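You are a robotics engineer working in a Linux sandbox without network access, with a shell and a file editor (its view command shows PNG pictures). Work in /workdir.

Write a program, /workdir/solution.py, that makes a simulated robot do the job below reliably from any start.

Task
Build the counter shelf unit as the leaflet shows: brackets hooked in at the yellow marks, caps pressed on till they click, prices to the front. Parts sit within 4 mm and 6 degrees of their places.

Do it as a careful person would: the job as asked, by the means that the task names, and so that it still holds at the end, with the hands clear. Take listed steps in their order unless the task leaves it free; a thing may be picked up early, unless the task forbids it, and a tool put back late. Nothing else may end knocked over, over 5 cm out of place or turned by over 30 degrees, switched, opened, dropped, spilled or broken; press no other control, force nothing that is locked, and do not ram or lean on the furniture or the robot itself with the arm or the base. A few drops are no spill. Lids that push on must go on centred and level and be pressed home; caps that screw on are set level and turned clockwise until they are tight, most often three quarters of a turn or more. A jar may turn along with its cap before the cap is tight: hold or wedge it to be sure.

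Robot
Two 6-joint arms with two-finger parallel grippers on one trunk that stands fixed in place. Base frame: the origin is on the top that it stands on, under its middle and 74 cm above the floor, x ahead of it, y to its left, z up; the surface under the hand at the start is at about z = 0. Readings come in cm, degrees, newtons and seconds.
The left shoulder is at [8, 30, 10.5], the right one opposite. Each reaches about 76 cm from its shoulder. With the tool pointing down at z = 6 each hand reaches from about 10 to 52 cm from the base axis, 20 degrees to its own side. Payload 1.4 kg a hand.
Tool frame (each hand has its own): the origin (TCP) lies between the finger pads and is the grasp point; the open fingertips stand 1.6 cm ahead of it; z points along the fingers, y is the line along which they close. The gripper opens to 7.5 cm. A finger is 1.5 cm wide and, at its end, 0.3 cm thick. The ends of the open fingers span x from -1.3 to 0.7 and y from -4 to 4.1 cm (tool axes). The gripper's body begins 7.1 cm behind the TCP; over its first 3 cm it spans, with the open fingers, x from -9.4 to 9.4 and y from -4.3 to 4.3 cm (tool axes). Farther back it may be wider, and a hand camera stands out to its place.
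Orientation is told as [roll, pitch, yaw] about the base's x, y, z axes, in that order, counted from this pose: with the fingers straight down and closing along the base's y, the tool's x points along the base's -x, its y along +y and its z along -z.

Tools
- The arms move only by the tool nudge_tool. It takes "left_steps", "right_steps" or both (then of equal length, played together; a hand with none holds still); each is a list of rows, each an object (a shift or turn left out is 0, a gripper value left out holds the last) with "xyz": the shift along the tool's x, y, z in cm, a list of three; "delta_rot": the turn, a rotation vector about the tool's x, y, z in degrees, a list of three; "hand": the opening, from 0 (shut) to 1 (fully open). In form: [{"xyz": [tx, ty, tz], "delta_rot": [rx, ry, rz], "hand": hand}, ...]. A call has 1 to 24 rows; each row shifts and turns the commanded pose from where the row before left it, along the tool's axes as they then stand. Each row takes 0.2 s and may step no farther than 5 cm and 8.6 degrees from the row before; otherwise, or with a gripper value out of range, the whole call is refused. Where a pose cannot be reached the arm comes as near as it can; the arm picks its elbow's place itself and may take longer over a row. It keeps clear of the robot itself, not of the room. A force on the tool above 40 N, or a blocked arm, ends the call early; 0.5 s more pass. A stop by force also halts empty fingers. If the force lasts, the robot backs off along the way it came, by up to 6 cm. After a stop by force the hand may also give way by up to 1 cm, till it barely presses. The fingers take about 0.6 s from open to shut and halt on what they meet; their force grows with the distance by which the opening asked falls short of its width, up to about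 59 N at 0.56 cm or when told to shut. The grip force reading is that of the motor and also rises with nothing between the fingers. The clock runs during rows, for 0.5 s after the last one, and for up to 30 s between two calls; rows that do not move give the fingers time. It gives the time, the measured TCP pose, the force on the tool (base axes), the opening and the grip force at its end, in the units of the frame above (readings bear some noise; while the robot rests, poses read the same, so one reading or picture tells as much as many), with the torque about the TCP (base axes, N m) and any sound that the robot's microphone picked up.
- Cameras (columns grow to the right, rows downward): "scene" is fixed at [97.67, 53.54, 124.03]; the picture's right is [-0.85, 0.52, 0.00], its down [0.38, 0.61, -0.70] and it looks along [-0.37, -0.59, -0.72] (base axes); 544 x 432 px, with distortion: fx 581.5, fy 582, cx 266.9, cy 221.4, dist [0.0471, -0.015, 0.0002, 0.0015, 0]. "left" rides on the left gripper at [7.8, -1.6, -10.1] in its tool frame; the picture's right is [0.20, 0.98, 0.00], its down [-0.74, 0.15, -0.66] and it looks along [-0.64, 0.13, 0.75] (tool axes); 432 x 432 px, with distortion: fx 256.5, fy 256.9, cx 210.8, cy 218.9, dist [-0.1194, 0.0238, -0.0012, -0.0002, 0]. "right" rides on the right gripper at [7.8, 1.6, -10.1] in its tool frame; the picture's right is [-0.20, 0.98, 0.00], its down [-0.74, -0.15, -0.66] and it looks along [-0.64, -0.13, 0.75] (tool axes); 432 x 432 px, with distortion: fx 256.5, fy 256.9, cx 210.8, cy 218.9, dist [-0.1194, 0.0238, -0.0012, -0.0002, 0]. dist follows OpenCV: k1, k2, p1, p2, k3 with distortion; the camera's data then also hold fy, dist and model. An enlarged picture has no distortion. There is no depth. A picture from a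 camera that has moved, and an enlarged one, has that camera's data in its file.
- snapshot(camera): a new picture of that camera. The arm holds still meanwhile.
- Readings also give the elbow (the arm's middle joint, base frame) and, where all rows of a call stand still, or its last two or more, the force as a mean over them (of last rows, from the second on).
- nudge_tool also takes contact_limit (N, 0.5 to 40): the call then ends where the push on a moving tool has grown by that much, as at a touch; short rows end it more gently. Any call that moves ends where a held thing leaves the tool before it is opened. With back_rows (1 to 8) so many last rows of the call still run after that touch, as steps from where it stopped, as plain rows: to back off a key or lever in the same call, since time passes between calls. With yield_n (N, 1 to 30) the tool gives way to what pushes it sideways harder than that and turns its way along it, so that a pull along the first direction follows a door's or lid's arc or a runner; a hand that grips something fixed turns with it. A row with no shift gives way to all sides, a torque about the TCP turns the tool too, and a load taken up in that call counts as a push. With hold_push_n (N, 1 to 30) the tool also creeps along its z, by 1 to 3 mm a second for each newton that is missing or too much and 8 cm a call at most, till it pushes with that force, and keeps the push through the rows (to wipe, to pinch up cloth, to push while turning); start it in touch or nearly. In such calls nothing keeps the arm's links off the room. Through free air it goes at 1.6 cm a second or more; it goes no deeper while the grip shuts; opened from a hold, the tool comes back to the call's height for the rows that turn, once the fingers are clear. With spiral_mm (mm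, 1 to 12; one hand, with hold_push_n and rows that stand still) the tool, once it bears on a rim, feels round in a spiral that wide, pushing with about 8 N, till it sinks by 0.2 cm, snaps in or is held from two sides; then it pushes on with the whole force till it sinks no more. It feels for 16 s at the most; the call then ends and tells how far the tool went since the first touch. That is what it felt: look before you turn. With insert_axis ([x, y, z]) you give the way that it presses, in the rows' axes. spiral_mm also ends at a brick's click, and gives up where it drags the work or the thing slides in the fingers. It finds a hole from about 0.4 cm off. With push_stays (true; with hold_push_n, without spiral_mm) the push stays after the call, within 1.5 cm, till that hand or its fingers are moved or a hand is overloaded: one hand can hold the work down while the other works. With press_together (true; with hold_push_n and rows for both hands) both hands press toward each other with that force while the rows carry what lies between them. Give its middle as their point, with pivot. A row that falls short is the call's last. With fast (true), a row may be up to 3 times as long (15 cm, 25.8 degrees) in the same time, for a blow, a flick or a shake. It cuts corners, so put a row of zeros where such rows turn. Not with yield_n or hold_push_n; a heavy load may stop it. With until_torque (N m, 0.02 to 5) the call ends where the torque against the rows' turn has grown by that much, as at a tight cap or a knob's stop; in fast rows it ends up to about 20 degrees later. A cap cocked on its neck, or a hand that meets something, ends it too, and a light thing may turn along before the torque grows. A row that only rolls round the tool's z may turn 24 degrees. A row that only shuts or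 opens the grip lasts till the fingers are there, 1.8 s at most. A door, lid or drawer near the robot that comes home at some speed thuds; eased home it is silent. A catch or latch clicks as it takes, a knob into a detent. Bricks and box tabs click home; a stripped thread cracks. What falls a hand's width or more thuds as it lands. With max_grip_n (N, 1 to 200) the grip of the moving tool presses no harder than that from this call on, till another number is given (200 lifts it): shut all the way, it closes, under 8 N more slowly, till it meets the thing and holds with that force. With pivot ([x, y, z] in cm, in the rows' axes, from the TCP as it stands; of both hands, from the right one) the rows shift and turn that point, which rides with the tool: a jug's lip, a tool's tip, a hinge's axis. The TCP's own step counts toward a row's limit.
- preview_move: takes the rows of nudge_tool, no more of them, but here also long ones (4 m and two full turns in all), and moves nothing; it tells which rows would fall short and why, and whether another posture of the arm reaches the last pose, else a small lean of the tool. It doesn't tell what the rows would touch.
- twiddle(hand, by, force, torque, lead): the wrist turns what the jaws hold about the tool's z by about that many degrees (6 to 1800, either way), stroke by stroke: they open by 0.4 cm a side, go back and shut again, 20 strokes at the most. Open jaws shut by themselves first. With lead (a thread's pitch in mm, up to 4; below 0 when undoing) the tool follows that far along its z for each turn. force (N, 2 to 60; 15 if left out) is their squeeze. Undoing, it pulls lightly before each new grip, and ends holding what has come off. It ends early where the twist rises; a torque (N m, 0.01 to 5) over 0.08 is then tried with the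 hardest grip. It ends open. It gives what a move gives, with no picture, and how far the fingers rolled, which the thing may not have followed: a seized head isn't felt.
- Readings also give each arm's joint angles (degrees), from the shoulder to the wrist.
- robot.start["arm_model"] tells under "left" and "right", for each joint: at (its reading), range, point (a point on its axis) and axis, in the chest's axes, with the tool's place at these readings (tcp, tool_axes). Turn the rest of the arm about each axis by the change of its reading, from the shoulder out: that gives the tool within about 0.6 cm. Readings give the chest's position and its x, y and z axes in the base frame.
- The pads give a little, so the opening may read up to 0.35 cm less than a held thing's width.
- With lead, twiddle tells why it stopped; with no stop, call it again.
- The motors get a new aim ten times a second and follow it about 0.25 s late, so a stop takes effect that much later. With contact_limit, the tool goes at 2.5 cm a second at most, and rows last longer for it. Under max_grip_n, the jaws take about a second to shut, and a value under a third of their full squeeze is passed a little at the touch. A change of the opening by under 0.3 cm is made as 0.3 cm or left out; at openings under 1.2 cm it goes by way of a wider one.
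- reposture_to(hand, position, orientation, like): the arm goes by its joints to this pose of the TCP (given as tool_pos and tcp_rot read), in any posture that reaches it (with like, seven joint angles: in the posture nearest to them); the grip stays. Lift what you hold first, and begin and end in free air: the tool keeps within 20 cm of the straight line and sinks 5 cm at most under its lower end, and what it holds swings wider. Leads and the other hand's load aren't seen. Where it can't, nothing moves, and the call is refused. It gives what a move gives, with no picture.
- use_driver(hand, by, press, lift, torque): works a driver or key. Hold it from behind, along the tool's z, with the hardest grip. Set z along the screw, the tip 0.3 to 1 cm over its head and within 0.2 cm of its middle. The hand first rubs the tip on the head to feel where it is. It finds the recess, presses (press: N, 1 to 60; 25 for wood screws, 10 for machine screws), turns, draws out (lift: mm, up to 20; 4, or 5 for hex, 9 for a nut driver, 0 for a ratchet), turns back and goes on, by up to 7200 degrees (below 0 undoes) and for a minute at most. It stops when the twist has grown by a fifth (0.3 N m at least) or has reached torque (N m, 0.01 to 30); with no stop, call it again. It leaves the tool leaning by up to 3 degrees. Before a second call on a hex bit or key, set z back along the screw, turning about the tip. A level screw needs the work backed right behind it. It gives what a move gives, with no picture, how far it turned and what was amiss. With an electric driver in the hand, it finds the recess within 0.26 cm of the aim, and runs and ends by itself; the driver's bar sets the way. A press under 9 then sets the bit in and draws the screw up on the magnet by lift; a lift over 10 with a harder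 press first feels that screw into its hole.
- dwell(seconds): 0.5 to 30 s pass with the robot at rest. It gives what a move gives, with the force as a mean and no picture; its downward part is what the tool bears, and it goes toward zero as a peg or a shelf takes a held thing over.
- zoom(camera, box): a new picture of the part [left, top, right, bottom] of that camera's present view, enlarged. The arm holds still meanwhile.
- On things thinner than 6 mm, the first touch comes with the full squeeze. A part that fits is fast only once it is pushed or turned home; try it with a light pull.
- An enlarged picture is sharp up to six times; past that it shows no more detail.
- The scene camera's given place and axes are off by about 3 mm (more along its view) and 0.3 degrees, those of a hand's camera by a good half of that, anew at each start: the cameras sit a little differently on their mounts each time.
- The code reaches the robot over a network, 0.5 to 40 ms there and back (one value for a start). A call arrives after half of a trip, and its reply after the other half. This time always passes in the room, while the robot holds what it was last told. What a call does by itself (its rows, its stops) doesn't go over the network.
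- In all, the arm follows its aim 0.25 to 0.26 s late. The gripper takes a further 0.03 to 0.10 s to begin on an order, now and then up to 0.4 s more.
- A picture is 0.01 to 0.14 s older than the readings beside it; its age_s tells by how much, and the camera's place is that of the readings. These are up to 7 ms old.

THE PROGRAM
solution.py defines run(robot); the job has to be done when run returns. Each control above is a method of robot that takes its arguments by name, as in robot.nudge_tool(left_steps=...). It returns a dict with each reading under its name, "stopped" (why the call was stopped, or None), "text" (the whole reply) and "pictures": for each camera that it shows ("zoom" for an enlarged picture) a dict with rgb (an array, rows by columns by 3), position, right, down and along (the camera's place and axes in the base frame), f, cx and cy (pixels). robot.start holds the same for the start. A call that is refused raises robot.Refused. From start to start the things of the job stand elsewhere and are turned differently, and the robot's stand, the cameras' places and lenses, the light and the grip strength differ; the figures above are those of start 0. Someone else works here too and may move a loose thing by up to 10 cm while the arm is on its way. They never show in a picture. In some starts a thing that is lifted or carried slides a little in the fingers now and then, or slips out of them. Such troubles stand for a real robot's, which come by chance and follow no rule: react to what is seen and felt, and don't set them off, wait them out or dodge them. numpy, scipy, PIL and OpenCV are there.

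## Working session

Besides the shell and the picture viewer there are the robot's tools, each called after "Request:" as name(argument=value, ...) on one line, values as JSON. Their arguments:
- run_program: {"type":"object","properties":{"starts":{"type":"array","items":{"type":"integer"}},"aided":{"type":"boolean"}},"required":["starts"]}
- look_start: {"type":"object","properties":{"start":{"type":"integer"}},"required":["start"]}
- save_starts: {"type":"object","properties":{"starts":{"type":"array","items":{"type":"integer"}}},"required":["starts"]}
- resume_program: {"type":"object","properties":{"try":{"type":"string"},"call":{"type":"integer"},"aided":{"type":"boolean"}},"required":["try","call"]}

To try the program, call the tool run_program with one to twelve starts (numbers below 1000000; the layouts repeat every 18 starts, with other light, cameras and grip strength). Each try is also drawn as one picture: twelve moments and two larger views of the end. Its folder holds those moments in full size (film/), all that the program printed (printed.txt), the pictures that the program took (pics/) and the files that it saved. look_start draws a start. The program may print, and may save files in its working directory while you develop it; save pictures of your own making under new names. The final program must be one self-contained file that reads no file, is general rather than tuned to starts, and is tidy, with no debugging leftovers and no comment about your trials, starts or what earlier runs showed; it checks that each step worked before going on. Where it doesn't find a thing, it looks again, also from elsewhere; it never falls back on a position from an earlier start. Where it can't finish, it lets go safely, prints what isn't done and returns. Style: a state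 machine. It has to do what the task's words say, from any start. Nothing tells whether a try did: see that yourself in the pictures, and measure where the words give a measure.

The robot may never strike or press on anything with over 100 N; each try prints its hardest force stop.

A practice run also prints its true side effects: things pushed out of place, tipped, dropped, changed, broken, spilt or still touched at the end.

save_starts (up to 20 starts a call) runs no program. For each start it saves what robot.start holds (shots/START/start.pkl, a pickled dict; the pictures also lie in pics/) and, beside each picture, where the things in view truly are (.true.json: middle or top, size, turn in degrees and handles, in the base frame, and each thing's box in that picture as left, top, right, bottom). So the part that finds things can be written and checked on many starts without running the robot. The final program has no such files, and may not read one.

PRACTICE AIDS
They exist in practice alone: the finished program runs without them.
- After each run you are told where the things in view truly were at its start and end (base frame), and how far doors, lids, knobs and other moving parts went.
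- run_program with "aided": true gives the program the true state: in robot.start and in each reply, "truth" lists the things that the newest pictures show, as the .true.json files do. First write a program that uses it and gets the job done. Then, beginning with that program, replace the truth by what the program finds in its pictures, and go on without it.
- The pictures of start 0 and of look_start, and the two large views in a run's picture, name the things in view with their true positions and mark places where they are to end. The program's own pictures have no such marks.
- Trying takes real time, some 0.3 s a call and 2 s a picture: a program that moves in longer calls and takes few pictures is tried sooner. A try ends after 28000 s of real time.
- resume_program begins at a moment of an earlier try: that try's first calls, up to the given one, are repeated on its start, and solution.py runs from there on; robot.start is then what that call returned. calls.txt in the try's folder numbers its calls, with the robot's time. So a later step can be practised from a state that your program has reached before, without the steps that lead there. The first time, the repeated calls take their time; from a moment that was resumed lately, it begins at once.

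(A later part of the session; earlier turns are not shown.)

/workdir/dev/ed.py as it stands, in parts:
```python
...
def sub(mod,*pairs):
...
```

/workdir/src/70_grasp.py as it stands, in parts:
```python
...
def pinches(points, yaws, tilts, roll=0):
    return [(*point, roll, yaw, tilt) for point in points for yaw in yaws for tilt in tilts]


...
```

```bash
cd /workdir && cat src/60_motion.py src/70_grasp.py src/72_pass.py src/75_site.py
```

```text
# ---------------------------------------------------------------- moving and looking

FRICTION = np.array([0.2, 0.1, 0.1, 0.2, 0.3, 0.28])  # degrees that a joint trails its order
LOAD_FRICTION = np.array([0, 0.07, 0.075, 0.27, 0.1, 0])  # and more for each N m that it bears
COMPLIANCE = np.degrees(0.01 / np.array([80, 80, 80, 12, 12, 12]))  # degrees per N cm
MOST_STRAIN = 17  # a joint that is held back by much more than this counts as blocked
SHAKE = np.array([1, 1, -1, 1, -1, 1])


class Trouble(Exception):
    """A step did not go as it should."""


def read_joints(reply, hand):
    """The joint readings, sharpened by the finer reading of the tool's pose."""
    j, s = reply[hand + '_joint angles'], -SIDE[hand]
    q = np.array([s * j[0], j[1], j[3], j[4], s * (j[5] - 90), s * j[6]])
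    roll, pitch, yaw = reply[hand + '_tcp_rot']
    fine = posture(at(*reply[hand + '_tool_pos']) @ turn(2, yaw) @ turn(1, pitch) @ turn(0, roll) @ DOWN, hand)
    return fine if np.abs(fine - q).max() < 1.5 else q


def row_lengths(postures, hand):
    """The steps between postures, as shares of what one row may do."""
    steps = np.diff(tool_pose(postures, hand), axis=0)
    turns = np.degrees(norm(steps[:, :3, :3].reshape(-1, 9)) / np.sqrt(2))
    return np.maximum.reduce([norm(steps[:, :3, 3]) / 4, turns / 8.4, np.abs(np.diff(postures, axis=0)).max(1) / 10])


def strained(hand, poses, force):
    """The postures to order, so that the tool in each of these poses pushes with that force."""
    q = posture(poses, hand)
    work = tool_pose(q[:, None] + np.r_[np.zeros((1, 6)), np.eye(6)], hand)[..., :3, 3] @ force
    return q + COMPLIANCE * np.degrees(work[:, 1:] - work[:, :1])


def force_at(point, force):
    return np.r_[np.cross(point, force), force]


class Rig:
    """The robot's controls, in terms of joint angles, and the world's record of where the arms are."""

    def __init__(self, robot):
        self.robot, self.world, self.order = robot, World(), {}
        self.sag, self.push = dict.fromkeys(SIDE, np.zeros(6)), dict.fromkeys(SIDE, np.zeros(6))
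        scene = robot.start['pictures']['scene']
        self.world.put('scene camera', axes_pose(*(scene[k] for k in ('position', 'right', 'down', 'along'))),
                       spread(0.3, 0.3, 0.3, 0.6))
        self.lens = {camera: View(camera + ' camera', picture) for camera, picture in robot.start['pictures'].items()}
        for hand in SIDE:
            self.world.put(hand + ' error', JOINT_ERROR, JOINT_ERROR_SPREAD)
            self.world.put(hand + ' play', np.zeros(6), PLAY)
            self.world.put(hand + ' camera', HAND_CAMERA[hand], spread(0.2, 0.2, 0.15, 0.25), hand)
            self.world.joints[hand] = self.order[hand] = read_joints(robot.start, hand)
        self.take(robot.start)

    def take(self, reply):
        self.reply = reply
        for hand in SIDE:
            q = read_joints(reply, hand)
            self.world.fade(hand + ' play', np.exp(-np.abs(q - self.world.joints[hand]).max() / 25), PLAY)
            self.world.joints[hand], self.world.opening[hand] = q, reply[hand + '_opening']
        return reply

    def true_joints(self, hand):
        return self.world.true_joints(hand, self.world.joints[hand])

    def anchor(self, hand, q):
        """Order a posture close by outright, so that the rows after it count from a known pose."""
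        T, s = tool_pose(q, hand), -SIDE[hand]
        angles = Rotation.from_matrix((T @ DOWN)[:3, :3]).as_euler('xyz', degrees=True)
        like = np.array([s * q[0], q[1], 0, q[2], q[3], s * q[4] + 90, s * q[5]])
        self.take(self.robot.reposture_to(hand=hand, position=T[:3, 3].tolist(), orientation=angles.tolist(), like=like.tolist()))
        self.order[hand] = q

    def send(self, hand, rows):
        reply = self.take(self.robot.nudge_tool(**{hand + '_steps': rows}))
        if reply['stopped'] or 'out of reach' in reply['text']:
            self.order[hand], self.push[hand] = self.world.joints[hand], np.zeros(6)
            if not reply['stopped']:
                self.anchor(hand, self.world.joints[hand] + self.sag[hand])
            raise Trouble(f'the {hand} arm stopped: {reply["stopped"] or "out of reach"}')

    def play(self, hand, postures):
        """Order the postures, one row for each unless the step is too long for a row."""
        postures = np.vstack([self.order[hand], np.clip(postures, LOW + 0.3, HIGH - 0.3)])
        counts = row_lengths(postures, hand).astype(int) + 1
        postures = np.concatenate([np.linspace(a, b, n + 1)[1:] for a, b, n in zip(postures, postures[1:], counts)])
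        for batch in np.array_split(postures, -(-len(postures) // 24)):
            poses = tool_pose(np.vstack([self.order[hand], batch]), hand)
            steps = [unscrew(inv(a) @ b).tolist() for a, b in zip(poses, poses[1:])]
            self.order[hand] = batch[-1]
            self.send(hand, [{'delta_rot': step[:3], 'xyz': step[3:]} for step in steps])

    def drive(self, hand, path, pace=0.9, space=None, push=None, shake=0.0, sway=np.zeros((1, 6))):
        """Take the arm through true postures, ordering each joint ahead by its sag and its friction.

        It slows down where the space is tight. A push (torque about the origin, force) is built up on the way,
        and the pushes of sway are added to it by turns.
        """
        path = [self.true_joints(hand), *path]
        fine = np.concatenate([np.linspace(a, b, int(np.abs(b - a).max()) + 2) for a, b in zip(path, path[1:])])
        if space:
            pace = pace * (space.clearance(fine[1:], 4) / 4).clip(0.2)
        count = np.r_[0, np.cumsum(row_lengths(fine, hand) / pace + 1e-9)]
        times = np.linspace(0, count[-1], max(int(count[-1]) + 1, len(sway)) + 1)[1:]
        rows = np.stack([np.interp(times, count, column) for column in fine.T], 1)
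        last, orders, before = self.world.joints[hand], [], self.push[hand]
        self.push[hand] = np.zeros(6) if push is None else push
        for k, q in enumerate(rows):
            poses = link_poses(q, hand)
            aim = 2 * q - self.world.true_joints(hand, q)
            aim += q - self.world.true_joints(hand, aim)
            friction = FRICTION + LOAD_FRICTION * np.abs(weight_torques(poses))
            wrench = before + (self.push[hand] - before) * min((k + 1) / min(len(rows), 4), 1)
            for name in self.world.held_by(hand):
                wrench = wrench + force_at(carry(poses[6] @ self.world.value[name], shape_of(name).middle), WEIGHTS[kind_of(name)] * UP)
            rest = aim + self.sag[hand] + COMPLIANCE * np.degrees(wrench @ joint_twists(poses))
            orders.append(rest + COMPLIANCE * np.degrees(sway[k % len(sway)] @ joint_twists(poses))
                          + friction * (np.tanh((aim - last) / 0.04) + shake * SHAKE * (-1) ** k))
            last = aim
        self.play(hand, orders + [orders[-1], rest])
        return last - self.world.joints[hand]

    def glide(self, hand, T, pace=0.25, pivot=np.eye(4), **options):
        """Move the tool to T so that the pivot, a pose in the tool's axes, goes straight."""
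        start = self.world.pose(hand) @ pivot
        path = posture(np.array([between(start, T @ pivot, share) for share in np.linspace(0, 1, 11)[1:]]) @ inv(pivot), hand)
        if joint_margin(path).min() < -4:
            raise Trouble(f'the {hand} arm cannot reach')
        return self.drive(hand, path, pace, **options)

    def settle(self, hand, T, points=((0, 0, 0),), within=0.1):
        """In free air, bring the tool to T, till these points of it are that close to their places."""
        for gain in (0.7, 0.5, 0.4, 0.4, 0.3, 0.3):
            if norm(carry(T, points) - carry(self.world.pose(hand), points)).max() < within:
                break
            self.sag[hand] = self.sag[hand] + gain * self.glide(hand, T).clip(-1, 1)

    def travel(self, hand, q):
        """Go to the posture q round whatever is in the way."""
        space = Space(self.world, hand)
        path = space.route(self.true_joints(hand), q) or space.route(self.true_joints(hand), q, 1.0)
        if not path:
            raise Trouble(f'the {hand} arm has no clear way')
        self.sag[hand] = (self.sag[hand] + 0.7 * self.drive(hand, path[1:], space=space)).clip(-4, 4)

    def grip(self, hand, opening):
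        if abs(opening - self.world.opening[hand]) > 0.25:
            self.send(hand, [{'hand': float(min(opening / 7.5, 1))}] * 3)

    def snapshot(self, camera):
        return View(camera + ' camera', self.robot.snapshot(camera=camera)['pictures'][camera])

    def zoom(self, camera, points, rim=10):
        """An enlarged view of the points."""
        lens = self.lens[camera]
        pixels = lens.pixels(carry(inv(self.world.pose(camera + ' camera')), points)).clip(0, lens.size)
        low, high = pixels.min(0) - rim, pixels.max(0) + rim
        half = lens.size / 2 * np.clip(((high - low) / lens.size).max(), 1 / 6, 0.99)
        middle = np.clip((low + high) / 2, half, lens.size - 1 - half)
        corners = [int(v) for v in np.r_[middle - half, middle + half]]
        return View(camera + ' camera', self.robot.zoom(camera=camera, box=corners)['pictures']['zoom'])


# ---------------------------------------------------------------- where the parts go and how to hold them

def hook_way(z):
    return [(3.0, 0, z + 0.9), (1.3, 0, z + 0.9), (1.3, 0, z)]


# In the leaflet's order: what bears each part, and its way in the bearers' axes from free air to its seat.
UPRIGHTS = ('upright 1', 'upright 2')
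STEPS = {
    **{f'upright {k + 1}': (('base',), [(-6.2, y, 5.7), (-6.2, y, 0.6)]) for k, y in enumerate((-11, 11))},
    **{f'panel {k + 1}': (UPRIGHTS, [(-0.76, 0, z) for z in np.linspace(26.6, 4.48 + 7 * k, 4 - k)]) for k in range(3)},
    **{f'cap {k + 1}': ((UPRIGHTS[k],), [(0, 0, 27.5), (0, 0, 26)]) for k in range(2)},
}
for tier, height in ((1, 10.26), (2, 22.26)):
    STEPS.update({f'bracket {2 * tier - 1 + k}': ((UPRIGHTS[k],), hook_way(height)) for k in range(2)})
    STEPS[f'shelf {tier}'] = (f'bracket {2 * tier - 1}', f'bracket {2 * tier}'), [(5.6, 0, 1.6), (5.3, 0, 0)]
    STEPS[f'rail {tier}'] = (f'shelf {tier}',), [(4.98, 0, 5.6), (4.98, 0, 2.7)]

LIFT = {'upright': 6, 'panel': 7.5, 'cap': 3, 'bracket': 4, 'shelf': 4, 'rail': 4}
WIDTHS = {'base': (4.5, 27, 5), 'rack': (25, 5, 4), 'upright': (2.6, 2.8, 27), 'panel': (0.3, 20.4, 7), 'cap': (2.95, 2.95, 1.5),
          'bracket': (12, 0.3, 1.55), 'shelf': (0.25, 0.25, 0.25), 'rail': (0.92, 23.6, 2.6)}  # between the pads, along each axis
SYMMETRY = {'panel': (0, 180), 'cap': range(0, 360, 15)}


def way_of(world, name):
    """The poses that a part goes through to its seat, as its bearers now stand."""
    bearers, offsets = STEPS[name]
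    poses = [world.pose(bearer) for bearer in bearers]
    if len(poses) == 1:
        return np.array([poses[0] @ at(*offset) for offset in offsets])
    ends = zip(carry(poses[0], offsets), carry(poses[1], offsets))
    return np.array([axes_pose((a + b) / 2, np.cross(unit(b - a), UP), unit(b - a), UP) for a, b in ends])


PAD = at(0.1, 0, 0.9)  # the middle of the pads, in the tool's axes


def pinches(points, yaws, tilts, roll=0):
    return [(*point, roll, yaw, tilt) for point in points for yaw in yaws for tilt in tilts]


class Grasps:
    """Tool poses in a part's axes: the pads at a point, the fingers rolled about x, turned about z and then tilted."""

    def __init__(self, kind, best, rows):
        shape, rows = SHAPES[kind], np.array(rows, float)
        poses = turn(0, rows[:, 3]) @ turn(2, rows[:, 4]) @ turn(1, -rows[:, 5]) @ DOWN
        poses[:, :3, 3] = rows[:, :3]
        self.kind, self.turns, poses = kind, turn(2, np.array(SYMMETRY.get(kind, [0]))), poses @ inv(PAD)
        bodies = [hand_balls('right', self.opening(T))[:-2 * len(FINGER)] for T in poses]
        clear = [(shape.distance(carry(T, body[:, :3])) - body[:, 3]).min() > 0.5 for T, body in zip(poses, bodies)]
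        self.poses, self.rows = poses[clear], rows[clear]
        self.flaw = 0.004 * norm(self.rows[:, :3] - best) ** 2 + 0.0005 * np.abs(self.rows[:, 5]) + 0.003 * self.rows[:, 3]

    def width(self, grasps):
        return np.array(WIDTHS[self.kind])[np.abs(grasps[..., :3, 1]).argmax(-1)]

    def opening(self, grasps):
        return np.clip(1.3 * self.width(grasps) + 0.8, 1.5, 7.5)

    def room(self, world, hand, name, way, poses=None):
        """For each grasp, the room that the arm has along a way of the part, and the part's best turn about its own axis."""
        poses = self.poses if poses is None else poses
        gaps, openings = np.zeros((len(poses), len(self.turns))), self.opening(poses)
        for opening in set(openings):
            ways = np.array(way) @ self.turns[:, None] @ poses[openings == opening, None, None]
            gaps[openings == opening] = Space(world, hand, opening, [name], alone=True).room(ways)
        return gaps.max(1), self.turns[gaps.argmax(1)]


ALL_ROUND = range(-180, 180, 10)
GRASPS = {kind: Grasps(kind, *family) for kind, family in {
    'base': ((-6.24, 0, 3.7), pinches([(-6.24, y, 3.7) for y in (-11.5, -8, -4, 0, 4, 8, 11.5)], (90, 270), range(-60, 61, 10))),
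    'rack': ((0, 8.17, 3.3), pinches([(x, 8.17, 3.3) for x in range(-9, 10, 3)], (0, 180), range(-30, 31, 15))),
    'upright': ((0, 0, 12), pinches([(0, 0, z) for z in (10, 14, 18, 22)], (0, 90, 180, 270), range(-110, 111, 10))),
    'panel': ((0, 0, 5.7), pinches([(0, y, 5.7) for y in np.r_[-7.5:-5.5:0.25, -5:9]], (270,), range(-60, 71, 5))),
    'cap': ((0, 0, 1), pinches([(0, 0, 1.0)], (0,), range(-45, 61, 5))),
    'bracket': ((5, 0, -2), pinches([(x, 0, -0.8) for x in (2.5, 4, 6, 7, 8, 9, 10)] + [(2.5, 0, -2.5), (4, 0, -2.5), (5.3, 0, -2.4),
                                    (6.5, 0, -2), (2, 0, -4.2)], (0, 180), ALL_ROUND) + pinches([(9.6, 0, -0.77)], (0, 180), ALL_ROUND, 90)),
    'shelf': ((4.98, 0, 1.4), pinches([(4.98, y, 1.4) for y in range(-8, 9, 2)], (90, 270), range(-50, 66, 5))),
    'rail': ((0, 0, 0), pinches([(0, y, -0.2) for y in range(-8, 9, 2)], (90, 270), range(-50, 66, 5))),
}.items()}


def room_to_fit(world, hand, name, poses=None):
    return GRASPS[kind_of(name)].room(world, hand, name, way_of(world, name), poses)


def room_to_pick(world, hand, name, poses=None):
    T = world.pose(name)
    return GRASPS[kind_of(name)].room(world, hand, name, [T, at(z=LIFT[kind_of(name)]) @ T], poses)


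# ---------------------------------------------------------------- passing a part from hand to hand

PASSING_COST = 0.3


def cramp(room):
    """The cost of working with so little room."""
    return np.where(room > 0.1, np.exp(-2 * np.maximum(room, 0)), np.inf)


def passing_costs(grasps, hand, own, others):
    """The cost of passing a part from each of this hand's grasps to each of the other hand's."""
    mine, theirs = ([place_balls({0: hand_balls(h, grasps.opening(T))}, [T]) for T in poses]
                    for h, poses in ((hand, own), (OTHER[hand], others)))
    centres, radii = map(np.concatenate, zip(*mine))
    gaps = [((cdist(centres, balls[0]) - balls[1]).min(1) - radii).reshape(len(own), -1).min(1) for balls in theirs]
    return cramp(np.array(gaps).T - 0.3) + PASSING_COST


class Outlook:
    """For each hand and grasp, the cost of bringing a part to its seat with up to two passes between the hands."""

    def __init__(self, world, name):
        self.grasps = GRASPS[kind_of(name)]
        self.costs = {hand: cramp(room_to_fit(world, hand, name)[0]) + self.grasps.flaw for hand in SIDE}
        for _ in range(2):
            self.costs = {hand: np.minimum(costs, self.passes(hand, self.grasps.poses)[1].min(1) + self.grasps.flaw)
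                          for hand, costs in self.costs.items()}

    def passes(self, hand, own, count=40):
        """The other hand's best grasps, and the cost of going on by them from each of these."""
        best = np.argsort(self.costs[OTHER[hand]] + RNG.uniform(0, 0.3, len(self.grasps.poses)))[:count]
        return self.grasps.poses[best], passing_costs(self.grasps, hand, own, self.grasps.poses[best]) + self.costs[OTHER[hand]][best]


def meeting_pose(world, name, grasp):
    """A pose of the held part, in free air, at which the other hand can take it by that grasp, or None."""
    giver, grasps, count = world.parent[name], GRASPS[kind_of(name)], 40000
    poses = np.tile(np.eye(4), (count, 1, 1))
    poses[:, :3, :3] = Rotation.from_quat(RNG.normal(size=(count, 4))).as_matrix()
    middles = RNG.uniform((20, -25, 14), (50, 25, 50), (count, 3))
    poses[:, :3, 3] = middles - poses[:, :3, :3] @ shape_of(name).middle
    holds = {giver: inv(world.value[name]), OTHER[giver]: grasp}
    ways = {hand: poses[:, None] @ np.array([T, T @ at(z=-5)]) for hand, T in holds.items()}
    ease = np.min([joint_margin(posture(way, hand)).min(1) for hand, way in ways.items()], 0)
    best = np.argsort(0.2 * middles[:, 2] - np.minimum(ease, 20))[:200]
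    room = np.min([Space(world, hand, grasps.opening(holds[hand]), [name] * (hand != giver), alone=True).room(way[best], 4)
                   for hand, way in ways.items()], 0)
    for k in best[room > max(room.max() - 1, 1.5)]:
        (a, a_radii), (b, b_radii) = (
            place_balls(arm_balls(hand, grasps.opening(holds[hand])), link_poses(posture(way[k, 0], hand), hand)) for hand, way in ways.items())
        both = a_radii[:, None] + b_radii
        if (cdist(a, b) - both - 1.5 * (both > 5)).min() > 0.3:
            return poses[k]
    return None


# ---------------------------------------------------------------- where to build

SITE = at(20)  # midway between the arms, where both reach all of the unit


def ground_gap(poses, shape, T):
    """The gap on the table between the base, in each of these poses, and a shape in the pose T."""
    own, other = box(*zip(SHAPES['base'].low[:2], SHAPES['base'].high[:2]), (0,)), carry(T, shape.bounds)
    gaps = []
    for frame in (poses, np.broadcast_to(flat(T), poses.shape)):
        a, b = (inv(frame) @ P @ np.c_[points, np.ones(len(points))].T for P, points in ((poses, own), (np.eye(4), other)))
        gaps.append(np.maximum(a.min(-1) - b.max(-1), b.min(-1) - a.max(-1))[..., :2].max(-1))
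    return np.max(gaps, 0)


def cheapest_cells(tolls, start, goal):
    """The cheapest chain of neighbouring cells through a grid of tolls, or None."""
    steps = box(*[(-1, 0, 1)] * 3).astype(int)
    costs = np.full(tolls.shape, 1e9)
    costs[goal] = 0
    for _ in range(sum(tolls.shape)):
        costs = np.minimum(costs, tolls + grey_erosion(costs, structure=-norm(steps).reshape(3, 3, 3)))
    costs, cells = np.pad(costs, 1, constant_values=1e9), [np.array(start)]
    while tuple(cells[-1]) != goal:
        ahead = costs[tuple((cells[-1] + steps + 1).T)] + norm(steps)
        if ahead.min() > 1e8:
            return None
        cells.append(cells[-1] + steps[ahead.argmin()])
    return cells


def way_to_site(world):
    """How far the rack must give, and the poses by which the base then slides to its site."""
    start, rack = world.pose('base'), world.pose('rack')
    yaws = np.linspace(yaw_of(start), 0, int(abs(yaw_of(start)) / 3) + 2)
    xs, ys = np.arange(19.5, max(start[0, 3] + 5, 25), 0.5), np.linspace(1.2 * start[1, 3], 0, int(abs(start[1, 3]) * 1.6) + 2)
    poses = np.array([[at(x, y) for y in ys] for x in xs]) @ turn(2, yaws)[:, None, None]
    fixed = np.min([ground_gap(poses, shape_of(name), world.pose(name)) for name in world.things()
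                    if not {name, world.parent[name]} & {'base', 'rack', 'wall'}], 0)
    goal = (len(yaws) - 1, np.abs(xs - SITE[0, 3]).argmin(), len(ys) - 1)
    for margin, shift in itertools.product((1.0, 0.2), range(13)):
        gaps = np.minimum(fixed, ground_gap(poses, SHAPES['rack'], rack @ at(shift)))
        needed = np.minimum(margin, np.minimum(norm(poses[..., :2, 3] - start[:2, 3]) - 2, norm(poses[..., :2, 3] - poses[goal][:2, 3])) / 8)
        cells = cheapest_cells(np.where(gaps > needed, 6 / gaps.clip(0.1, 3), 1e9),
                               (0, np.abs(xs - start[0, 3]).argmin(), np.abs(ys - start[1, 3]).argmin()), goal)
        if cells:
            return shift, [poses[tuple(cell)] for cell in cells[:0:-3][::-1]]
    raise Trouble('there is no room to slide the base')
```

```bash
cd /workdir && cat sol; cat dev/harness.py 2>/dev/null || ls dev; cat v; ls runs/039_start12 | grep -v pkl | tail -n 20
```

```text
#!/bin/bash
# usage: sol 'options' ['extra code']
cat > /workdir/solution.py <<F
import sys;sys.path.insert(0,'/workdir/dev')
from har import *
$2
def run(robot):
    sys.stdout=open('log.txt','w',1)
    go(robot,$1)
F
T2.npy
__pycache__
aid.py
armfit.py
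ba.py
cad.py
dim.json
ed.py
ex.py
f_22.8_-36.5.pkl
f_22.8_-41.5.pkl
f_27.8_-21.5.pkl
f_27.8_-26.5.pkl
f_27.8_-31.5.pkl
f_27.8_-36.5.pkl
f_32.8_-36.5.pkl
feas.py
har.py
kin.py
kin0.py
lib.py
lim.py
meas.py
mock.py
o0
o1
old_site.py
s2.py
sites.py
study.py
t.py
t2.py
t3.py
t4.py
t5.py
t6.py
t7.py
track.py
vw.py
#!/usr/bin/env python
import sys,glob
sys.path.insert(0,'/workdir/dev')
from PIL import Image
import numpy as np
d=glob.glob('/workdir/runs/%s*'%sys.argv[1])[0];ims=[]
for a in sys.argv[2:]:
    f=sorted(glob.glob(f'{d}/v{int(a):03d}*.jpg'))[0] if a.isdigit() else sorted(glob.glob(f'{d}/{a}*'))[0]
    ims.append(Image.open(f).convert('RGB'))
x=y=h=0;pos=[]
for i in ims:
    if x and x+i.width>1750: x=0;y+=h;h=0
    pos.append((x,y));x+=i.width;h=max(h,i.height)
W=Image.new('RGB',(max(p[0]+i.width for p,i in zip(pos,ims)),y+h))
for p,i in zip(pos,ims): W.paste(i,p)
s=min(1,(1.1e6/W.width/W.height)**.5);W.resize((int(W.width*s),int(W.height*s)),Image.LANCZOS).save('/workdir/tmp/a.png')
v459.jpg
v464.jpg
v467.jpg
v472.jpg
v476.jpg
v480.jpg
v483.jpg
v494.jpg
v499.jpg
v505.jpg
v510.jpg
v514.jpg
v520.jpg
v528.jpg
v544.jpg
v548.jpg
v550.jpg
v555.jpg
v560.jpg
v564.jpg
```

```bash
cd /workdir && cat dev/har.py; cat dev/ed.py; ./lg 039 | sed -n '/== 544/,$p' | cut -c1-250; ./v 039 555 560 564
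```

```text
# development harness: logging, checkpoints, resume
import lib
from aid import *
import traceback
OPT=dict(truth=True,stop=lambda job,state:False,fits=True,moves=True,recover=False)
class Count:
    def __init__(s,robot,n): s.__dict__.update(robot=robot,n=n,truth={})
    def __getattr__(s,k):
        f=getattr(s.robot,k)
        if k in('start','Refused'): return f
        def g(**kw):
            s.n+=1;r=f(**kw)
            extra=[l[:200] for l in r['text'].split('\n') if l and 'joints allow' not in l and 'stop' not in l[:8] and not l.startswith(('time_s','left_','right_','chest','truth','picture'))] if k not in('zoom','snapshot') else []
            if r['stopped'] or extra: print('  !',s.n,r['stopped'],extra)
            return r
        return g
J=[None]
def f2(v): return ' '.join('%.2f'%x for x in np.ravel(v))
def patch():
    fit0,rec0=lib.fit,lib.recognise;S=[]
    def fit(*a,**k): S.append(fit0(*a,**k));return S[-1]
    def recognise(w,views,names,*a,**kw):
        S.clear();who=names[0] if len(names)==1 else views[0].camera;before=w.pose(who);ok=rec0(w,views,names,*a,**kw);n=J[0].robot.n
        if OPT.get('quiet'): return ok
        if len(names)==1 or len(S)>1 or S[0]<.85 or OPT.get('all'): print('  see',n,who,f2(S),'moved '+f2(unscrew(inv(before)@w.pose(who))) if ok else 'FAILED')
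        if OPT['fits'] and (len(names)==1 or n<45): tile([overlay(w,v,kit(w),1.3) for v in views],3,'v%03d.jpg'%n)
        return ok
    lib.fit,lib.recognise=fit,recognise
    g0=Rig.glide
    def glide(s,hand,T,*a,**kw):
        r=g0(s,hand,T,*a,**kw);E=s.world.pose(hand)
        if OPT['moves'] and sys._getframe(1).f_code.co_name not in OPT.get('mute',('settle','slide','back_up','let_go','advance','press')): print('   gl',s.robot.n,sys._getframe(1).f_code.co_name,hand[0],'err',f2((E-T)[:3,3]),'|',f2(T[:3,:3]@unscrew(inv(T)@E)[:3]),'F',wrench(s,hand)[:3].round(),'' if kw.get('push') is None else kw['push'][3:].round(1))
        if sys._getframe(1).f_code.co_name in('advance','press'):
            n=s.todo[0];print('   ',sys._getframe(1).f_code.co_name[:3],s.robot.n,'F%.1f'%norm(s.push[hand][3:]),'part',f2(unscrew(inv(way_of(s.world,n)[-1])@s.world.pose(n))[[3,4,5]]),'|',' '.join('%.1f'%x for x in unscrew(inv(way_of(s.world,n)[-1])@s.world.pose(n))[:3]))
        return r
    Rig.glide=glide
    p0=Rig.grip
    def grip(s,hand,o):
        p0(s,hand,o)
        if o==0: print('  grip',s.robot.n,hand,s.world.opening[hand],s.reply[hand+'_grasp_force'])
    Rig.grip=grip
    r0=Hands.reach
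    def reach(s,hand,name,grasp,*a,**k):
        G=GRASPS[kind_of(name)];print('  reach',hand,name,G.rows[np.abs(G.poses-grasp).sum((1,2)).argmin()],posture(s.world.pose(name)@grasp,hand).round());return r0(s,hand,name,grasp,*a,**k)
    Hands.reach=reach
def key(reply): return 'st_%.1f_%s.pkl'%(reply['time_s'],'_'.join('%.0f'%v for v in reply['right_tool_pos']))
def go(robot,**opt):
    OPT.update(opt);patch()
    if robot.start['time_s']>0:
        f=glob.glob('/workdir/runs/%s/**/c%d_*.pkl'%OPT['resume'],recursive=True);f=sorted(f,key=lambda x:int(x.split('_')[-2]))[OPT.get('nth',-1)]
        job=Job.__new__(Job);d,name,n=pickle.load(open(f,'rb'));job.__dict__.update(d);job.robot=Count(robot,n);state=getattr(job,OPT.get('state',name))
        print('resumed',f,robot.start['time_s'],job.reply['time_s']);job.take(robot.start)
    else:
        job=Job(Count(robot,0));state=job.survey
        if OPT['truth']: Job.find_kit=lambda s:from_truth(s.world,which(robot))
    J[0]=job;k=0;seen=[]
    if 'first' in OPT: OPT['first'](job)
    while state:
        k+=1;print('==',job.robot.n,state.__name__,job.todo[:1],'t%.0f'%job.reply['time_s'],flush=True)
        d={a:b for a,b in job.__dict__.items() if a!='robot'};d['reply']={a:b for a,b in job.reply.items() if a!='pictures'}
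        for v in job.lens.values(): v.rgb=v.image=None
        pickle.dump((d,state.__name__,job.robot.n),open('c%d_%d_%s.pkl'%(job.robot.n,k,state.__name__.replace('_','')),'wb'))
        seen.append((state.__name__,len(job.todo)))
        if seen.count(seen[-1])>OPT.get('most',4) or OPT['stop'](job,state.__name__): break
        try: state=job.attempt(state) if OPT['recover'] else state()
        except Exception: print('FAILED',[(f.name,f.lineno) for f in traceback.extract_tb(sys.exc_info()[2])][1:],repr(sys.exc_info()[1]));break
    if 'last' in OPT: OPT['last'](job)
import sys
import glob
def sub(mod,*pairs):
    f=glob.glob(f'/workdir/src/{mod}*')[0] if mod[0].isdigit() else '/workdir/'+mod
    s=open(f).read()
    for a,b in zip(pairs[::2],pairs[1::2]):
        if isinstance(a,tuple):
            i=s.index(a[0]);j=s.index(a[1],i+1) if a[1] else len(s);s=s[:i]+b+s[j:]
        else:
            assert s.count(a)==1,(s.count(a),a);s=s.replace(a,b)
    open(f,'w').write(s)
== 544 pick ['bracket 1'] t817
  reach right bracket 1 [ 4.   0.  -0.8  0.   0.  10. ] [-8. 19. 97. 55. -1. -9.]
  see 548 bracket 1 0.95 moved -0.18 -0.16 0.00 -0.00 0.03 0.03
  see 550 bracket 1 0.91 moved -0.09 0.06 -0.05 -0.00 0.01 -0.01
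   gl 551 reach r err 0.17 0.07 0.11 | 0.20 -0.10 0.29 F [0. 0. 1.] 
  grip 552 right 0.24 53.4
   gl 553 pick r err 0.36 0.07 0.21 | -0.04 -0.28 0.06 F [ 1. -0.  0.] 
== 553 bring ['bracket 1'] t835
  see 555 bracket 1 0.89 moved -0.34 -0.03 0.29 -0.17 -0.00 -0.06
== 555 hand_over ['bracket 1'] t835
  reach left bracket 1 [  9.6    0.    -0.77  90.   180.   150.  ] [ -4.   5. 138. -55.  38. -43.]
  see 560 left camera 0.00 0.00 0.00 FAILED
  see 560 bracket 1 0.96 moved 0.56 0.64 0.31 -0.24 -0.21 -0.14
  see 564 left camera 0.00 0.00 0.00 FAILED
  see 564 bracket 1 0.97 moved 0.17 -0.08 -0.04 -0.03 0.02 0.00
   gl 565 reach l err -0.15 0.05 0.01 | 0.02 0.32 -0.13 F [-0.  0. -1.] 
  grip 566 left 2.12 54.4
FAILED [('hand_over', 261), ('take_hold', 82)] Trouble('the left hand did not get the bracket 1')
```

View /workdir/tmp/a.png

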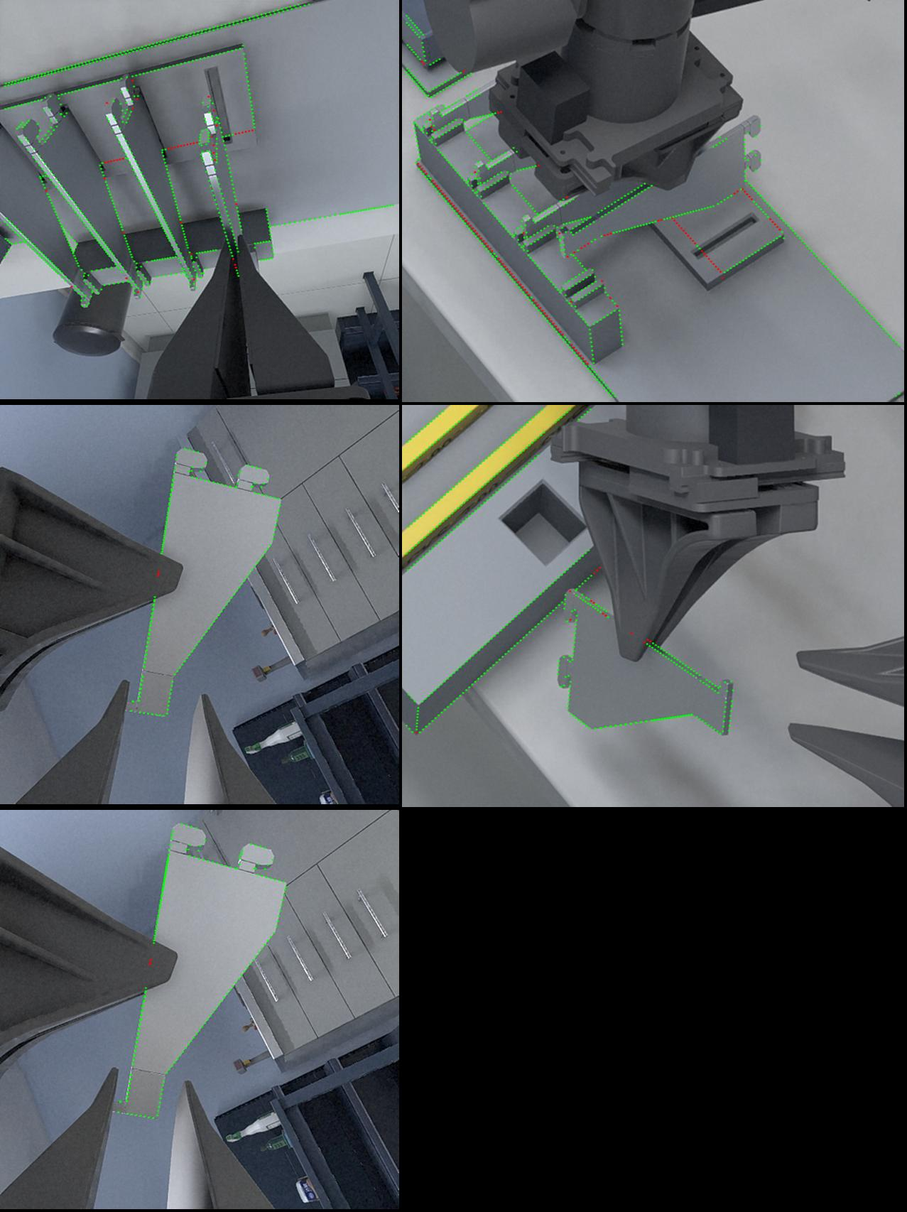

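```bash
cd /workdir && python - <<'E'
import sys;sys.path.insert(0,'dev')
from ed import sub
sub('70',"pinches([(9.6, 0, -0.77)]","pinches([(10.7, 0, -0.47)]","(12, 0.3, 1.55)","(12, 0.3, 2.14)")
E
./sol "resume=('039_start12',544)"
```

```text
(no output)
```

Request:
resume_program(try="039_start12", call=544, aided=true)

```text
start 12: the program ran to its end; ended at 1123 s after 188 calls; force stops 0; side effects: su rail0 is still touched; picture: runs/040_start12/film.png
truly, at the start (base frame, cm): shelf unit base middle [22.8, -36.5, 2.6], turned 90.0 degrees; slotted upright middle [33.5, -1.8, 13.9], turned 90.0 degrees; slotted upright middle [23.5, -1.8, 13.9], turned 90.0 degrees; back panel middle [31.5, -18.9, 3.9], turned 180.0 degrees; back panel middle [31.5, -15.6, 3.9], turned 180.0 degrees; back panel middle [31.5, -12.3, 3.9], turned 180.0 degrees; shelf bracket middle [40.9, -48.2, 3.5], turned 90.0 degrees; shelf bracket middle [40.9, -44.0, 3.5], turned 90.0 degrees; small shelf middle [31.5, -71.7, 2.3], turned 180.0 degrees; price rail middle [31.5, -9.0, 1.7], turned -180.0 degrees; shelf bracket middle [40.9, -39.8, 3.5], turned 90.0 degrees; shelf bracket middle [40.9, -35.6, 3.5], turned 90.0 degrees; small shelf middle [31.5, -59.3, 2.3], turned -180.0 degrees; price rail middle [31.5, -5.8, 1.7], turned -180.0 degrees; post cap middle [42.9, -30.0, 1.3], turned 90.0 degrees; post cap middle [38.9, -25.5, 1.3], turned 90.0 degrees
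truly, at the end (base frame, cm): shelf unit base middle [15.0, -0.4, 2.6], turned 87.0 degrees; slotted upright middle [8.4, -11.0, 14.1], turned 87.0 degrees; slotted upright middle [9.5, 10.9, 14.1], turned 87.0 degrees; back panel middle [8.3, 0.0, 22.6], turned -93.0 degrees; back panel middle [8.2, 0.0, 15.6], turned -93.0 degrees; back panel middle [8.1, 0.0, 8.6], turned -93.0 degrees; shelf bracket middle [40.9, -48.2, 3.5], turned 90.0 degrees; shelf bracket middle [40.9, -44.0, 3.5], turned 90.0 degrees; small shelf middle [15.6, -0.4, 11.6], turned 87.0 degrees; price rail middle [20.5, -0.7, 12.9], turned 87.0 degrees; shelf bracket middle [15.8, 10.6, 8.5], turned 87.0 degrees; shelf bracket middle [14.7, -11.4, 8.5], turned 87.0 degrees; small shelf middle [31.5, -59.3, 2.3], turned -180.0 degrees; price rail middle [43.1, -5.4, 1.7], turned -176.0 degrees; post cap middle [8.6, -11.0, 27.4], turned -93.0 degrees; panel and post holder middle [43.4, -9.6, 2.0], turned 94.0 degrees
```

```bash
cd /workdir && ./lg 040 | cut -c1-170
```

```text
/workdir/runs/040_start12
resumed /workdir/runs/039_start12/c544_40_pick.pkl 816.8 816.7
== 544 pick ['bracket 1'] t817
  reach right bracket 1 [ 4.   0.  -0.8  0.   0.  10. ] [-8. 19. 97. 55. -1. -9.]
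  see 548 bracket 1 0.94 moved -0.12 -0.19 0.02 -0.00 0.03 0.03
  see 550 bracket 1 0.92 moved -0.12 0.05 -0.10 0.00 0.02 -0.00
   gl 551 reach r err 0.25 0.05 0.02 | 0.04 -0.07 0.37 F [ 0. -0.  1.] 
  grip 552 right 0.24 54.0
   gl 553 pick r err 0.41 0.01 0.04 | -0.25 -0.19 0.32 F [ 1. -1.  0.] 
== 553 bring ['bracket 1'] t838
  see 555 bracket 1 0.87 0.87 moved -0.23 0.08 0.24 -0.31 0.00 0.01
== 555 hand_over ['bracket 1'] t838
  reach left bracket 1 [ 10.7    0.    -0.47  90.   180.   150.  ] [-27. -32. 124.  42. -10. -64.]
  see 560 left camera 0.00 0.00 0.00 FAILED
  see 560 bracket 1 0.97 moved -0.20 0.80 -0.33 -0.11 -0.04 0.00
  see 564 left camera 0.00 0.00 0.00 FAILED
  see 564 bracket 1 0.92 moved 0.12 0.16 0.29 0.06 -0.02 -0.02
   gl 565 reach l err 0.02 -0.01 0.28 | -0.11 -0.00 -0.04 F [0. 0. 0.] 
  grip 566 left 2.09 54.0
== 568 bring ['bracket 1'] t859
  see 570 left camera 0.84 0.84 0.84 moved 0.44 -0.16 0.16 0.04 -0.02 -0.12
  see 570 bracket 1 0.97 moved -0.12 0.37 0.37 -0.20 -0.30 0.10
== 570 offer ['bracket 1'] t859
  see 574 bracket 1 0.96 moved 0.44 0.11 -0.22 -0.00 -0.00 0.00
  see 579 bracket 1 0.98 moved 0.15 -0.01 0.01 -0.00 -0.02 -0.02
  see 584 bracket 1 0.97 moved 0.07 0.04 0.03 -0.02 -0.01 0.00
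== 584 seat ['bracket 1'] t877
    adv 585 F0.0 part 1.00 0.06 0.83 | -0.0 0.1 -0.4
    adv 586 F0.0 part 0.50 -0.02 0.96 | -0.1 -0.1 -0.1
    adv 587 F0.0 part 0.05 -0.04 0.83 | 0.1 0.0 0.0
    adv 588 F0.0 part 0.08 0.00 0.27 | 0.4 0.3 0.0
    adv 589 F0.0 part -0.02 -0.12 -0.02 | 0.9 1.3 -0.0
== 589 press ['bracket 1'] t884
    pre 590 F1.8 part -0.00 -0.03 -0.04 | 0.6 0.8 0.1
    pre 591 F3.6 part 0.00 -0.08 -0.05 | 1.3 1.4 0.2
    pre 592 F6.0 part 0.03 -0.06 -0.13 | 1.2 1.6 0.1
    pre 593 F0.0 part -0.00 -0.02 -0.11 | 0.4 0.5 -0.0
== 593 release ['bracket 1'] t894
  see 597 bracket 1 0.98 moved 0.18 1.14 0.22 -0.02 -0.05 -0.13
== 597 pick ['bracket 2'] t898
  reach right bracket 2 [ 2.5  0.  -0.8  0.   0.  60. ] [-25. -15. 153. -15. -23. -14.]
  see 602 bracket 2 0.96 moved 0.23 -0.01 -0.01 -0.01 -0.01 -0.11
  see 604 bracket 2 0.96 moved -0.08 -0.04 -0.08 -0.04 0.02 -0.00
   gl 605 reach r err -0.14 0.05 -0.03 | -0.05 0.04 -0.08 F [ 1. -1.  1.] 
  grip 606 right 0.25 53.9
   gl 607 pick r err -0.21 -0.01 -0.60 | 0.22 1.13 -0.21 F [ 1. -1.  0.] 
== 608 bring ['bracket 2'] t923
  see 610 right camera 0.87 0.87 0.87 moved -0.11 -0.02 0.41 0.09 -0.01 0.10
  see 610 bracket 2 0.95 moved -0.23 -0.20 0.15 0.16 -0.00 0.01
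== 610 hand_over ['bracket 2'] t923
  reach left bracket 2 [  8.    0.   -0.8   0.    0.  -20. ] [ -7.  24.  94.  46.  58. -51.]
  see 615 bracket 2 0.95 moved -1.24 0.59 0.27 0.01 0.06 -0.38
  see 619 bracket 2 0.91 moved -0.28 0.67 -0.22 0.05 0.07 0.10
   gl 620 reach l err -0.06 -0.14 -0.08 | 0.03 0.27 0.01 F [ 2. -0.  1.] 
  grip 621 left 0.28 53.9
== 623 bring ['bracket 2'] t946
  see 625 bracket 2 0.97 moved -0.13 -0.96 -0.44 -0.07 0.03 -0.09
== 625 offer ['bracket 2'] t946
  see 629 scene camera 0.85 moved 0.00 -0.00 -0.00 0.00 0.00 -0.00
  see 629 bracket 2 0.91 moved 0.27 0.51 0.15 0.30 -0.05 0.21
  see 634 scene camera 0.82 moved -0.00 0.00 0.00 -0.01 -0.00 -0.00
  see 634 bracket 2 0.93 moved 0.14 0.37 0.22 -0.12 -0.03 0.07
  see 637 scene camera 0.81 moved -0.00 0.00 0.00 -0.00 -0.00 -0.00
  see 637 bracket 2 0.92 moved 0.03 -0.27 -0.06 -0.02 -0.00 0.03
== 637 seat ['bracket 2'] t961
    adv 638 F0.0 part 1.07 0.03 1.02 | -0.3 0.1 0.1
    adv 639 F0.0 part 0.61 0.03 0.93 | -0.5 -0.2 0.4
    adv 640 F0.0 part 0.09 0.09 0.92 | -0.3 -0.1 0.3
    adv 641 F0.0 part -0.00 -0.08 0.55 | -0.2 -0.1 0.4
    adv 642 F0.0 part -0.00 -0.03 0.13 | -0.3 -0.1 0.1
    adv 643 F0.0 part -0.01 -0.05 0.14 | -0.0 0.3 0.2
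    adv 644 F1.0 part -0.04 -0.05 0.14 | -0.5 -0.5 0.2
    adv 645 F2.0 part 0.03 -0.06 0.09 | -0.2 -0.3 0.1
== 645 press ['bracket 2'] t976
    pre 646 F1.8 part 0.02 -0.05 0.14 | -0.0 0.3 0.3
    pre 647 F3.6 part 0.03 -0.01 0.11 | 0.0 0.2 0.1
    pre 648 F6.0 part 0.05 -0.00 -0.00 | -0.2 -0.1 0.3
    pre 649 F0.0 part -0.03 -0.08 0.10 | -0.3 0.0 0.2
== 649 release ['bracket 2'] t981
  see 653 scene camera 0.74 moved -0.00 0.00 0.00 -0.01 -0.00 -0.00
  see 653 bracket 2 0.95 moved -0.33 0.12 0.43 0.05 0.03 -0.06
== 653 pick ['shelf 1'] t985
  reach right shelf 1 [ 4.98  8.    1.4   0.   90.   10.  ] [-64.  33.  80.  71.   9. 115.]
  see 658 shelf 1 0.93 moved 0.15 -0.13 -0.05 0.07 0.01 0.02
  see 661 shelf 1 0.95 moved 0.20 0.19 -0.14 0.01 -0.00 0.02
   gl 662 reach r err 0.03 -0.13 -0.04 | 0.17 -0.06 0.08 F [ 1. -1.  1.] 
  grip 663 right 0.26 54.0
   gl 664 pick r err -0.10 0.10 -0.20 | 0.42 0.68 0.18 F [ 0. -1. -2.] 
== 664 bring ['shelf 1'] t1007
  see 666 shelf 1 0.95 moved 0.25 -1.15 0.22 0.13 0.19 -0.22
== 666 offer ['shelf 1'] t1007
  see 671 shelf 1 0.96 moved 0.43 1.29 0.18 0.07 0.02 -0.18
  see 679 shelf 1 0.94 moved -0.31 -0.47 -0.39 -0.06 -0.02 0.13
  see 684 shelf 1 0.94 moved 0.04 -0.43 -0.03 0.01 0.02 0.02
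== 684 seat ['shelf 1'] t1037
    adv 685 F0.0 part 0.28 -0.02 1.35 | 0.2 -0.3 -0.0
    adv 686 F0.0 part 0.18 -0.02 0.70 | -0.2 0.0 0.1
    adv 687 F0.0 part 0.17 0.07 0.49 | 0.0 -0.1 -0.2
    adv 688 F1.0 part 0.07 0.08 0.24 | -0.0 0.0 -0.1
    adv 689 F0.0 part -0.06 -0.11 0.22 | 0.1 0.1 0.0
    adv 690 F1.0 part -0.05 0.10 0.17 | -0.0 0.4 -0.1
    adv 691 F2.0 part -0.10 -0.03 0.16 | 0.1 0.4 -0.3
    adv 692 F3.0 part -0.17 0.11 0.06 | 0.1 1.0 -0.1
== 692 press ['shelf 1'] t1056
    pre 693 F0.6 part -0.08 -0.13 0.17 | 0.0 0.2 -0.1
    pre 694 F1.2 part -0.08 0.21 0.15 | -0.1 0.7 -0.1
    pre 695 F2.0 part -0.24 -0.10 0.08 | -0.0 0.6 -0.1
    pre 696 F0.0 part -0.09 0.10 0.18 | 0.2 0.6 -0.1
== 696 release ['shelf 1'] t1064
  see 700 shelf 1 0.94 moved -0.04 1.19 -0.08 -0.08 0.03 0.06
== 700 pick ['rail 1'] t1068
  reach left rail 1 [  0.    0.   -0.2   0.  270.   45. ] [-54.  42.  74.  37. -38. -51.]
  see 705 rail 1 0.97 moved -0.08 -0.13 -0.06 -0.02 -0.02 -0.00
  see 712 rail 1 0.97 moved 0.11 -0.13 0.03 -0.02 -0.01 0.02
   gl 713 reach l err 0.02 0.02 0.10 | -0.01 -0.08 0.13 F [0. 1. 0.] 
  grip 714 left 0.84 54.5
   gl 715 pick l err 0.05 -0.07 0.35 | 0.07 0.02 0.05 F [-1.  0. -0.] 
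== 715 bring ['rail 1'] t1095
  see 717 rail 1 0.97 moved 0.43 -0.52 -0.22 0.02 0.12 -0.18
== 717 offer ['rail 1'] t1095
  see 720 rail 1 0.97 moved 0.21 0.40 0.12 0.02 -0.12 -0.00
  see 724 rail 1 0.98 moved -0.00 0.11 0.08 0.01 0.03 0.02
== 724 seat ['rail 1'] t1103
    adv 725 F0.0 part -0.01 0.10 2.14 | 0.2 0.2 0.3
    adv 726 F0.0 part 0.01 -0.06 1.71 | -0.1 0.1 0.0
    adv 727 F0.0 part -0.06 0.04 0.90 | -0.0 -0.1 0.1
    adv 728 F0.0 part -0.02 -0.14 0.76 | -0.6 -0.5 -0.1
    adv 729 F1.0 part 0.01 0.01 0.81 | -0.3 -0.2 0.0
    adv 730 F2.0 part -0.04 -0.05 0.76 | -0.4 -0.2 -0.1
    adv 731 F3.0 part -0.08 -0.07 0.74 | -0.4 -0.1 -0.1
    adv 732 F5.0 part -0.16 -0.12 0.69 | -0.3 0.4 0.1
FAILED [('seat', 310)] Trouble('the rail 1 does not go in')
```

View /workdir/runs/040_start12/film.png

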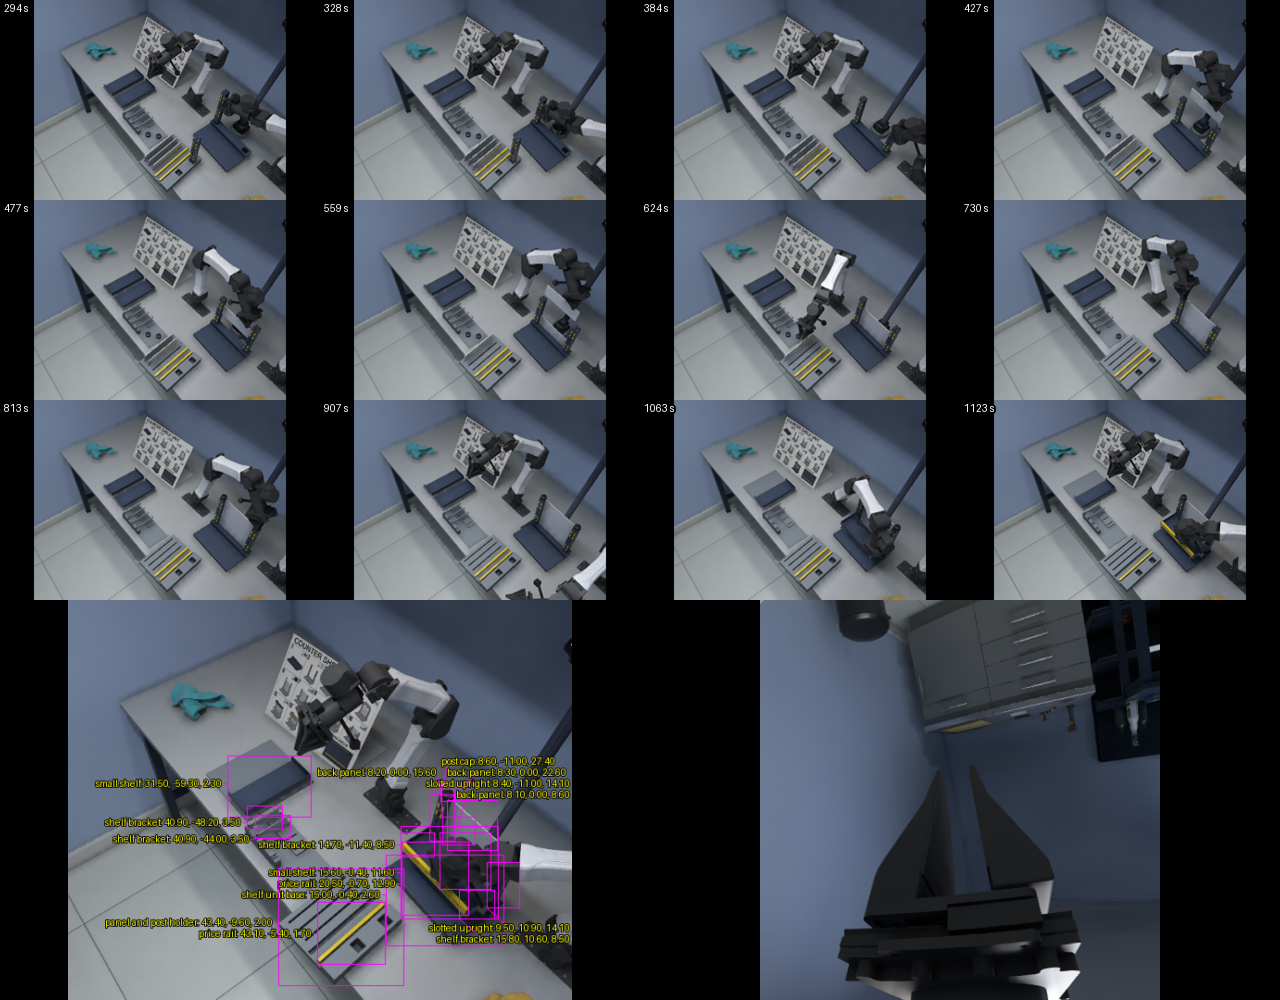

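```bash
cd /workdir && ./lg 039 | sed -n '/== 483/,/== 494/p;/== 528/,/== 544/p' | cut -c1-150; python - <<'E'
import sys;sys.path.insert(0,'dev')
from ed import sub
sub('80',"(0, 1, 2, 3, 5)) > 0.6:","(0, 1, 2, 3, 5)) > 0.6 + 0.4 * name.startswith('rail'):")
E
./sol "resume=('040_start12',724)"
```

```text
== 483 seat ['cap 1'] t723
    adv 484 F0.0 part -0.22 -0.13 0.99 | -0.1 0.3 0.4
    adv 485 F0.0 part -0.01 0.08 0.70 | 0.6 0.3 0.1
    adv 486 F0.0 part -0.10 0.05 0.02 | -0.2 0.0 0.2
== 486 press ['cap 1'] t728
    pre 487 F9.0 part 0.06 0.03 -0.24 | -0.4 -0.3 -0.0
    pre 488 F18.0 part 0.16 0.44 -0.35 | -0.1 -0.4 0.0
  ! 489 None ['heard: snap']
    pre 489 F30.0 part 0.22 0.49 -0.73 | -0.3 -0.5 -0.1
    pre 490 F0.0 part -0.02 0.37 -0.16 | 0.5 -0.1 0.2
== 490 release ['cap 1'] t736
  see 494 cap 1 0.92 moved -0.09 -1.09 0.45 0.02 -0.01 -0.02
== 494 pick ['cap 2'] t739
== 528 seat ['cap 2'] t784
    adv 529 F0.0 part -0.02 -0.10 1.36 | 0.1 0.0 0.0
    adv 530 F1.0 part 0.04 -0.17 0.48 | -1.4 -0.0 0.0
    adv 531 F0.0 part 0.07 -0.01 0.21 | 0.4 -0.0 -0.0
    adv 532 F0.0 part 0.09 0.03 0.19 | 0.4 0.1 -0.2
    adv 533 F1.0 part 0.03 -0.00 0.18 | 0.4 -0.1 0.2
    adv 534 F2.0 part 0.03 -0.11 0.16 | 0.0 -0.0 -0.0
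    adv 535 F3.0 part 0.07 0.13 0.17 | 0.5 -0.0 0.1
    adv 536 F5.0 part 0.09 -0.06 0.10 | 0.2 -0.1 0.1
== 536 press ['cap 2'] t806
    pre 537 F9.0 part 0.14 -0.03 0.05 | 0.1 -0.1 -0.0
  ! 538 None ['heard: snap']
    pre 538 F18.0 part 0.08 -0.24 -0.32 | -0.7 -0.3 0.1
    pre 539 F30.0 part 0.20 -0.10 -1.08 | -2.1 -0.4 0.1
    pre 540 F0.0 part 0.08 -0.06 0.13 | 0.4 0.2 -0.1
== 540 release ['cap 2'] t813
  see 544 cap 2 0.93 moved 0.71 -0.62 1.10 0.01 -0.01 -0.01
== 544 pick ['bracket 1'] t817
```

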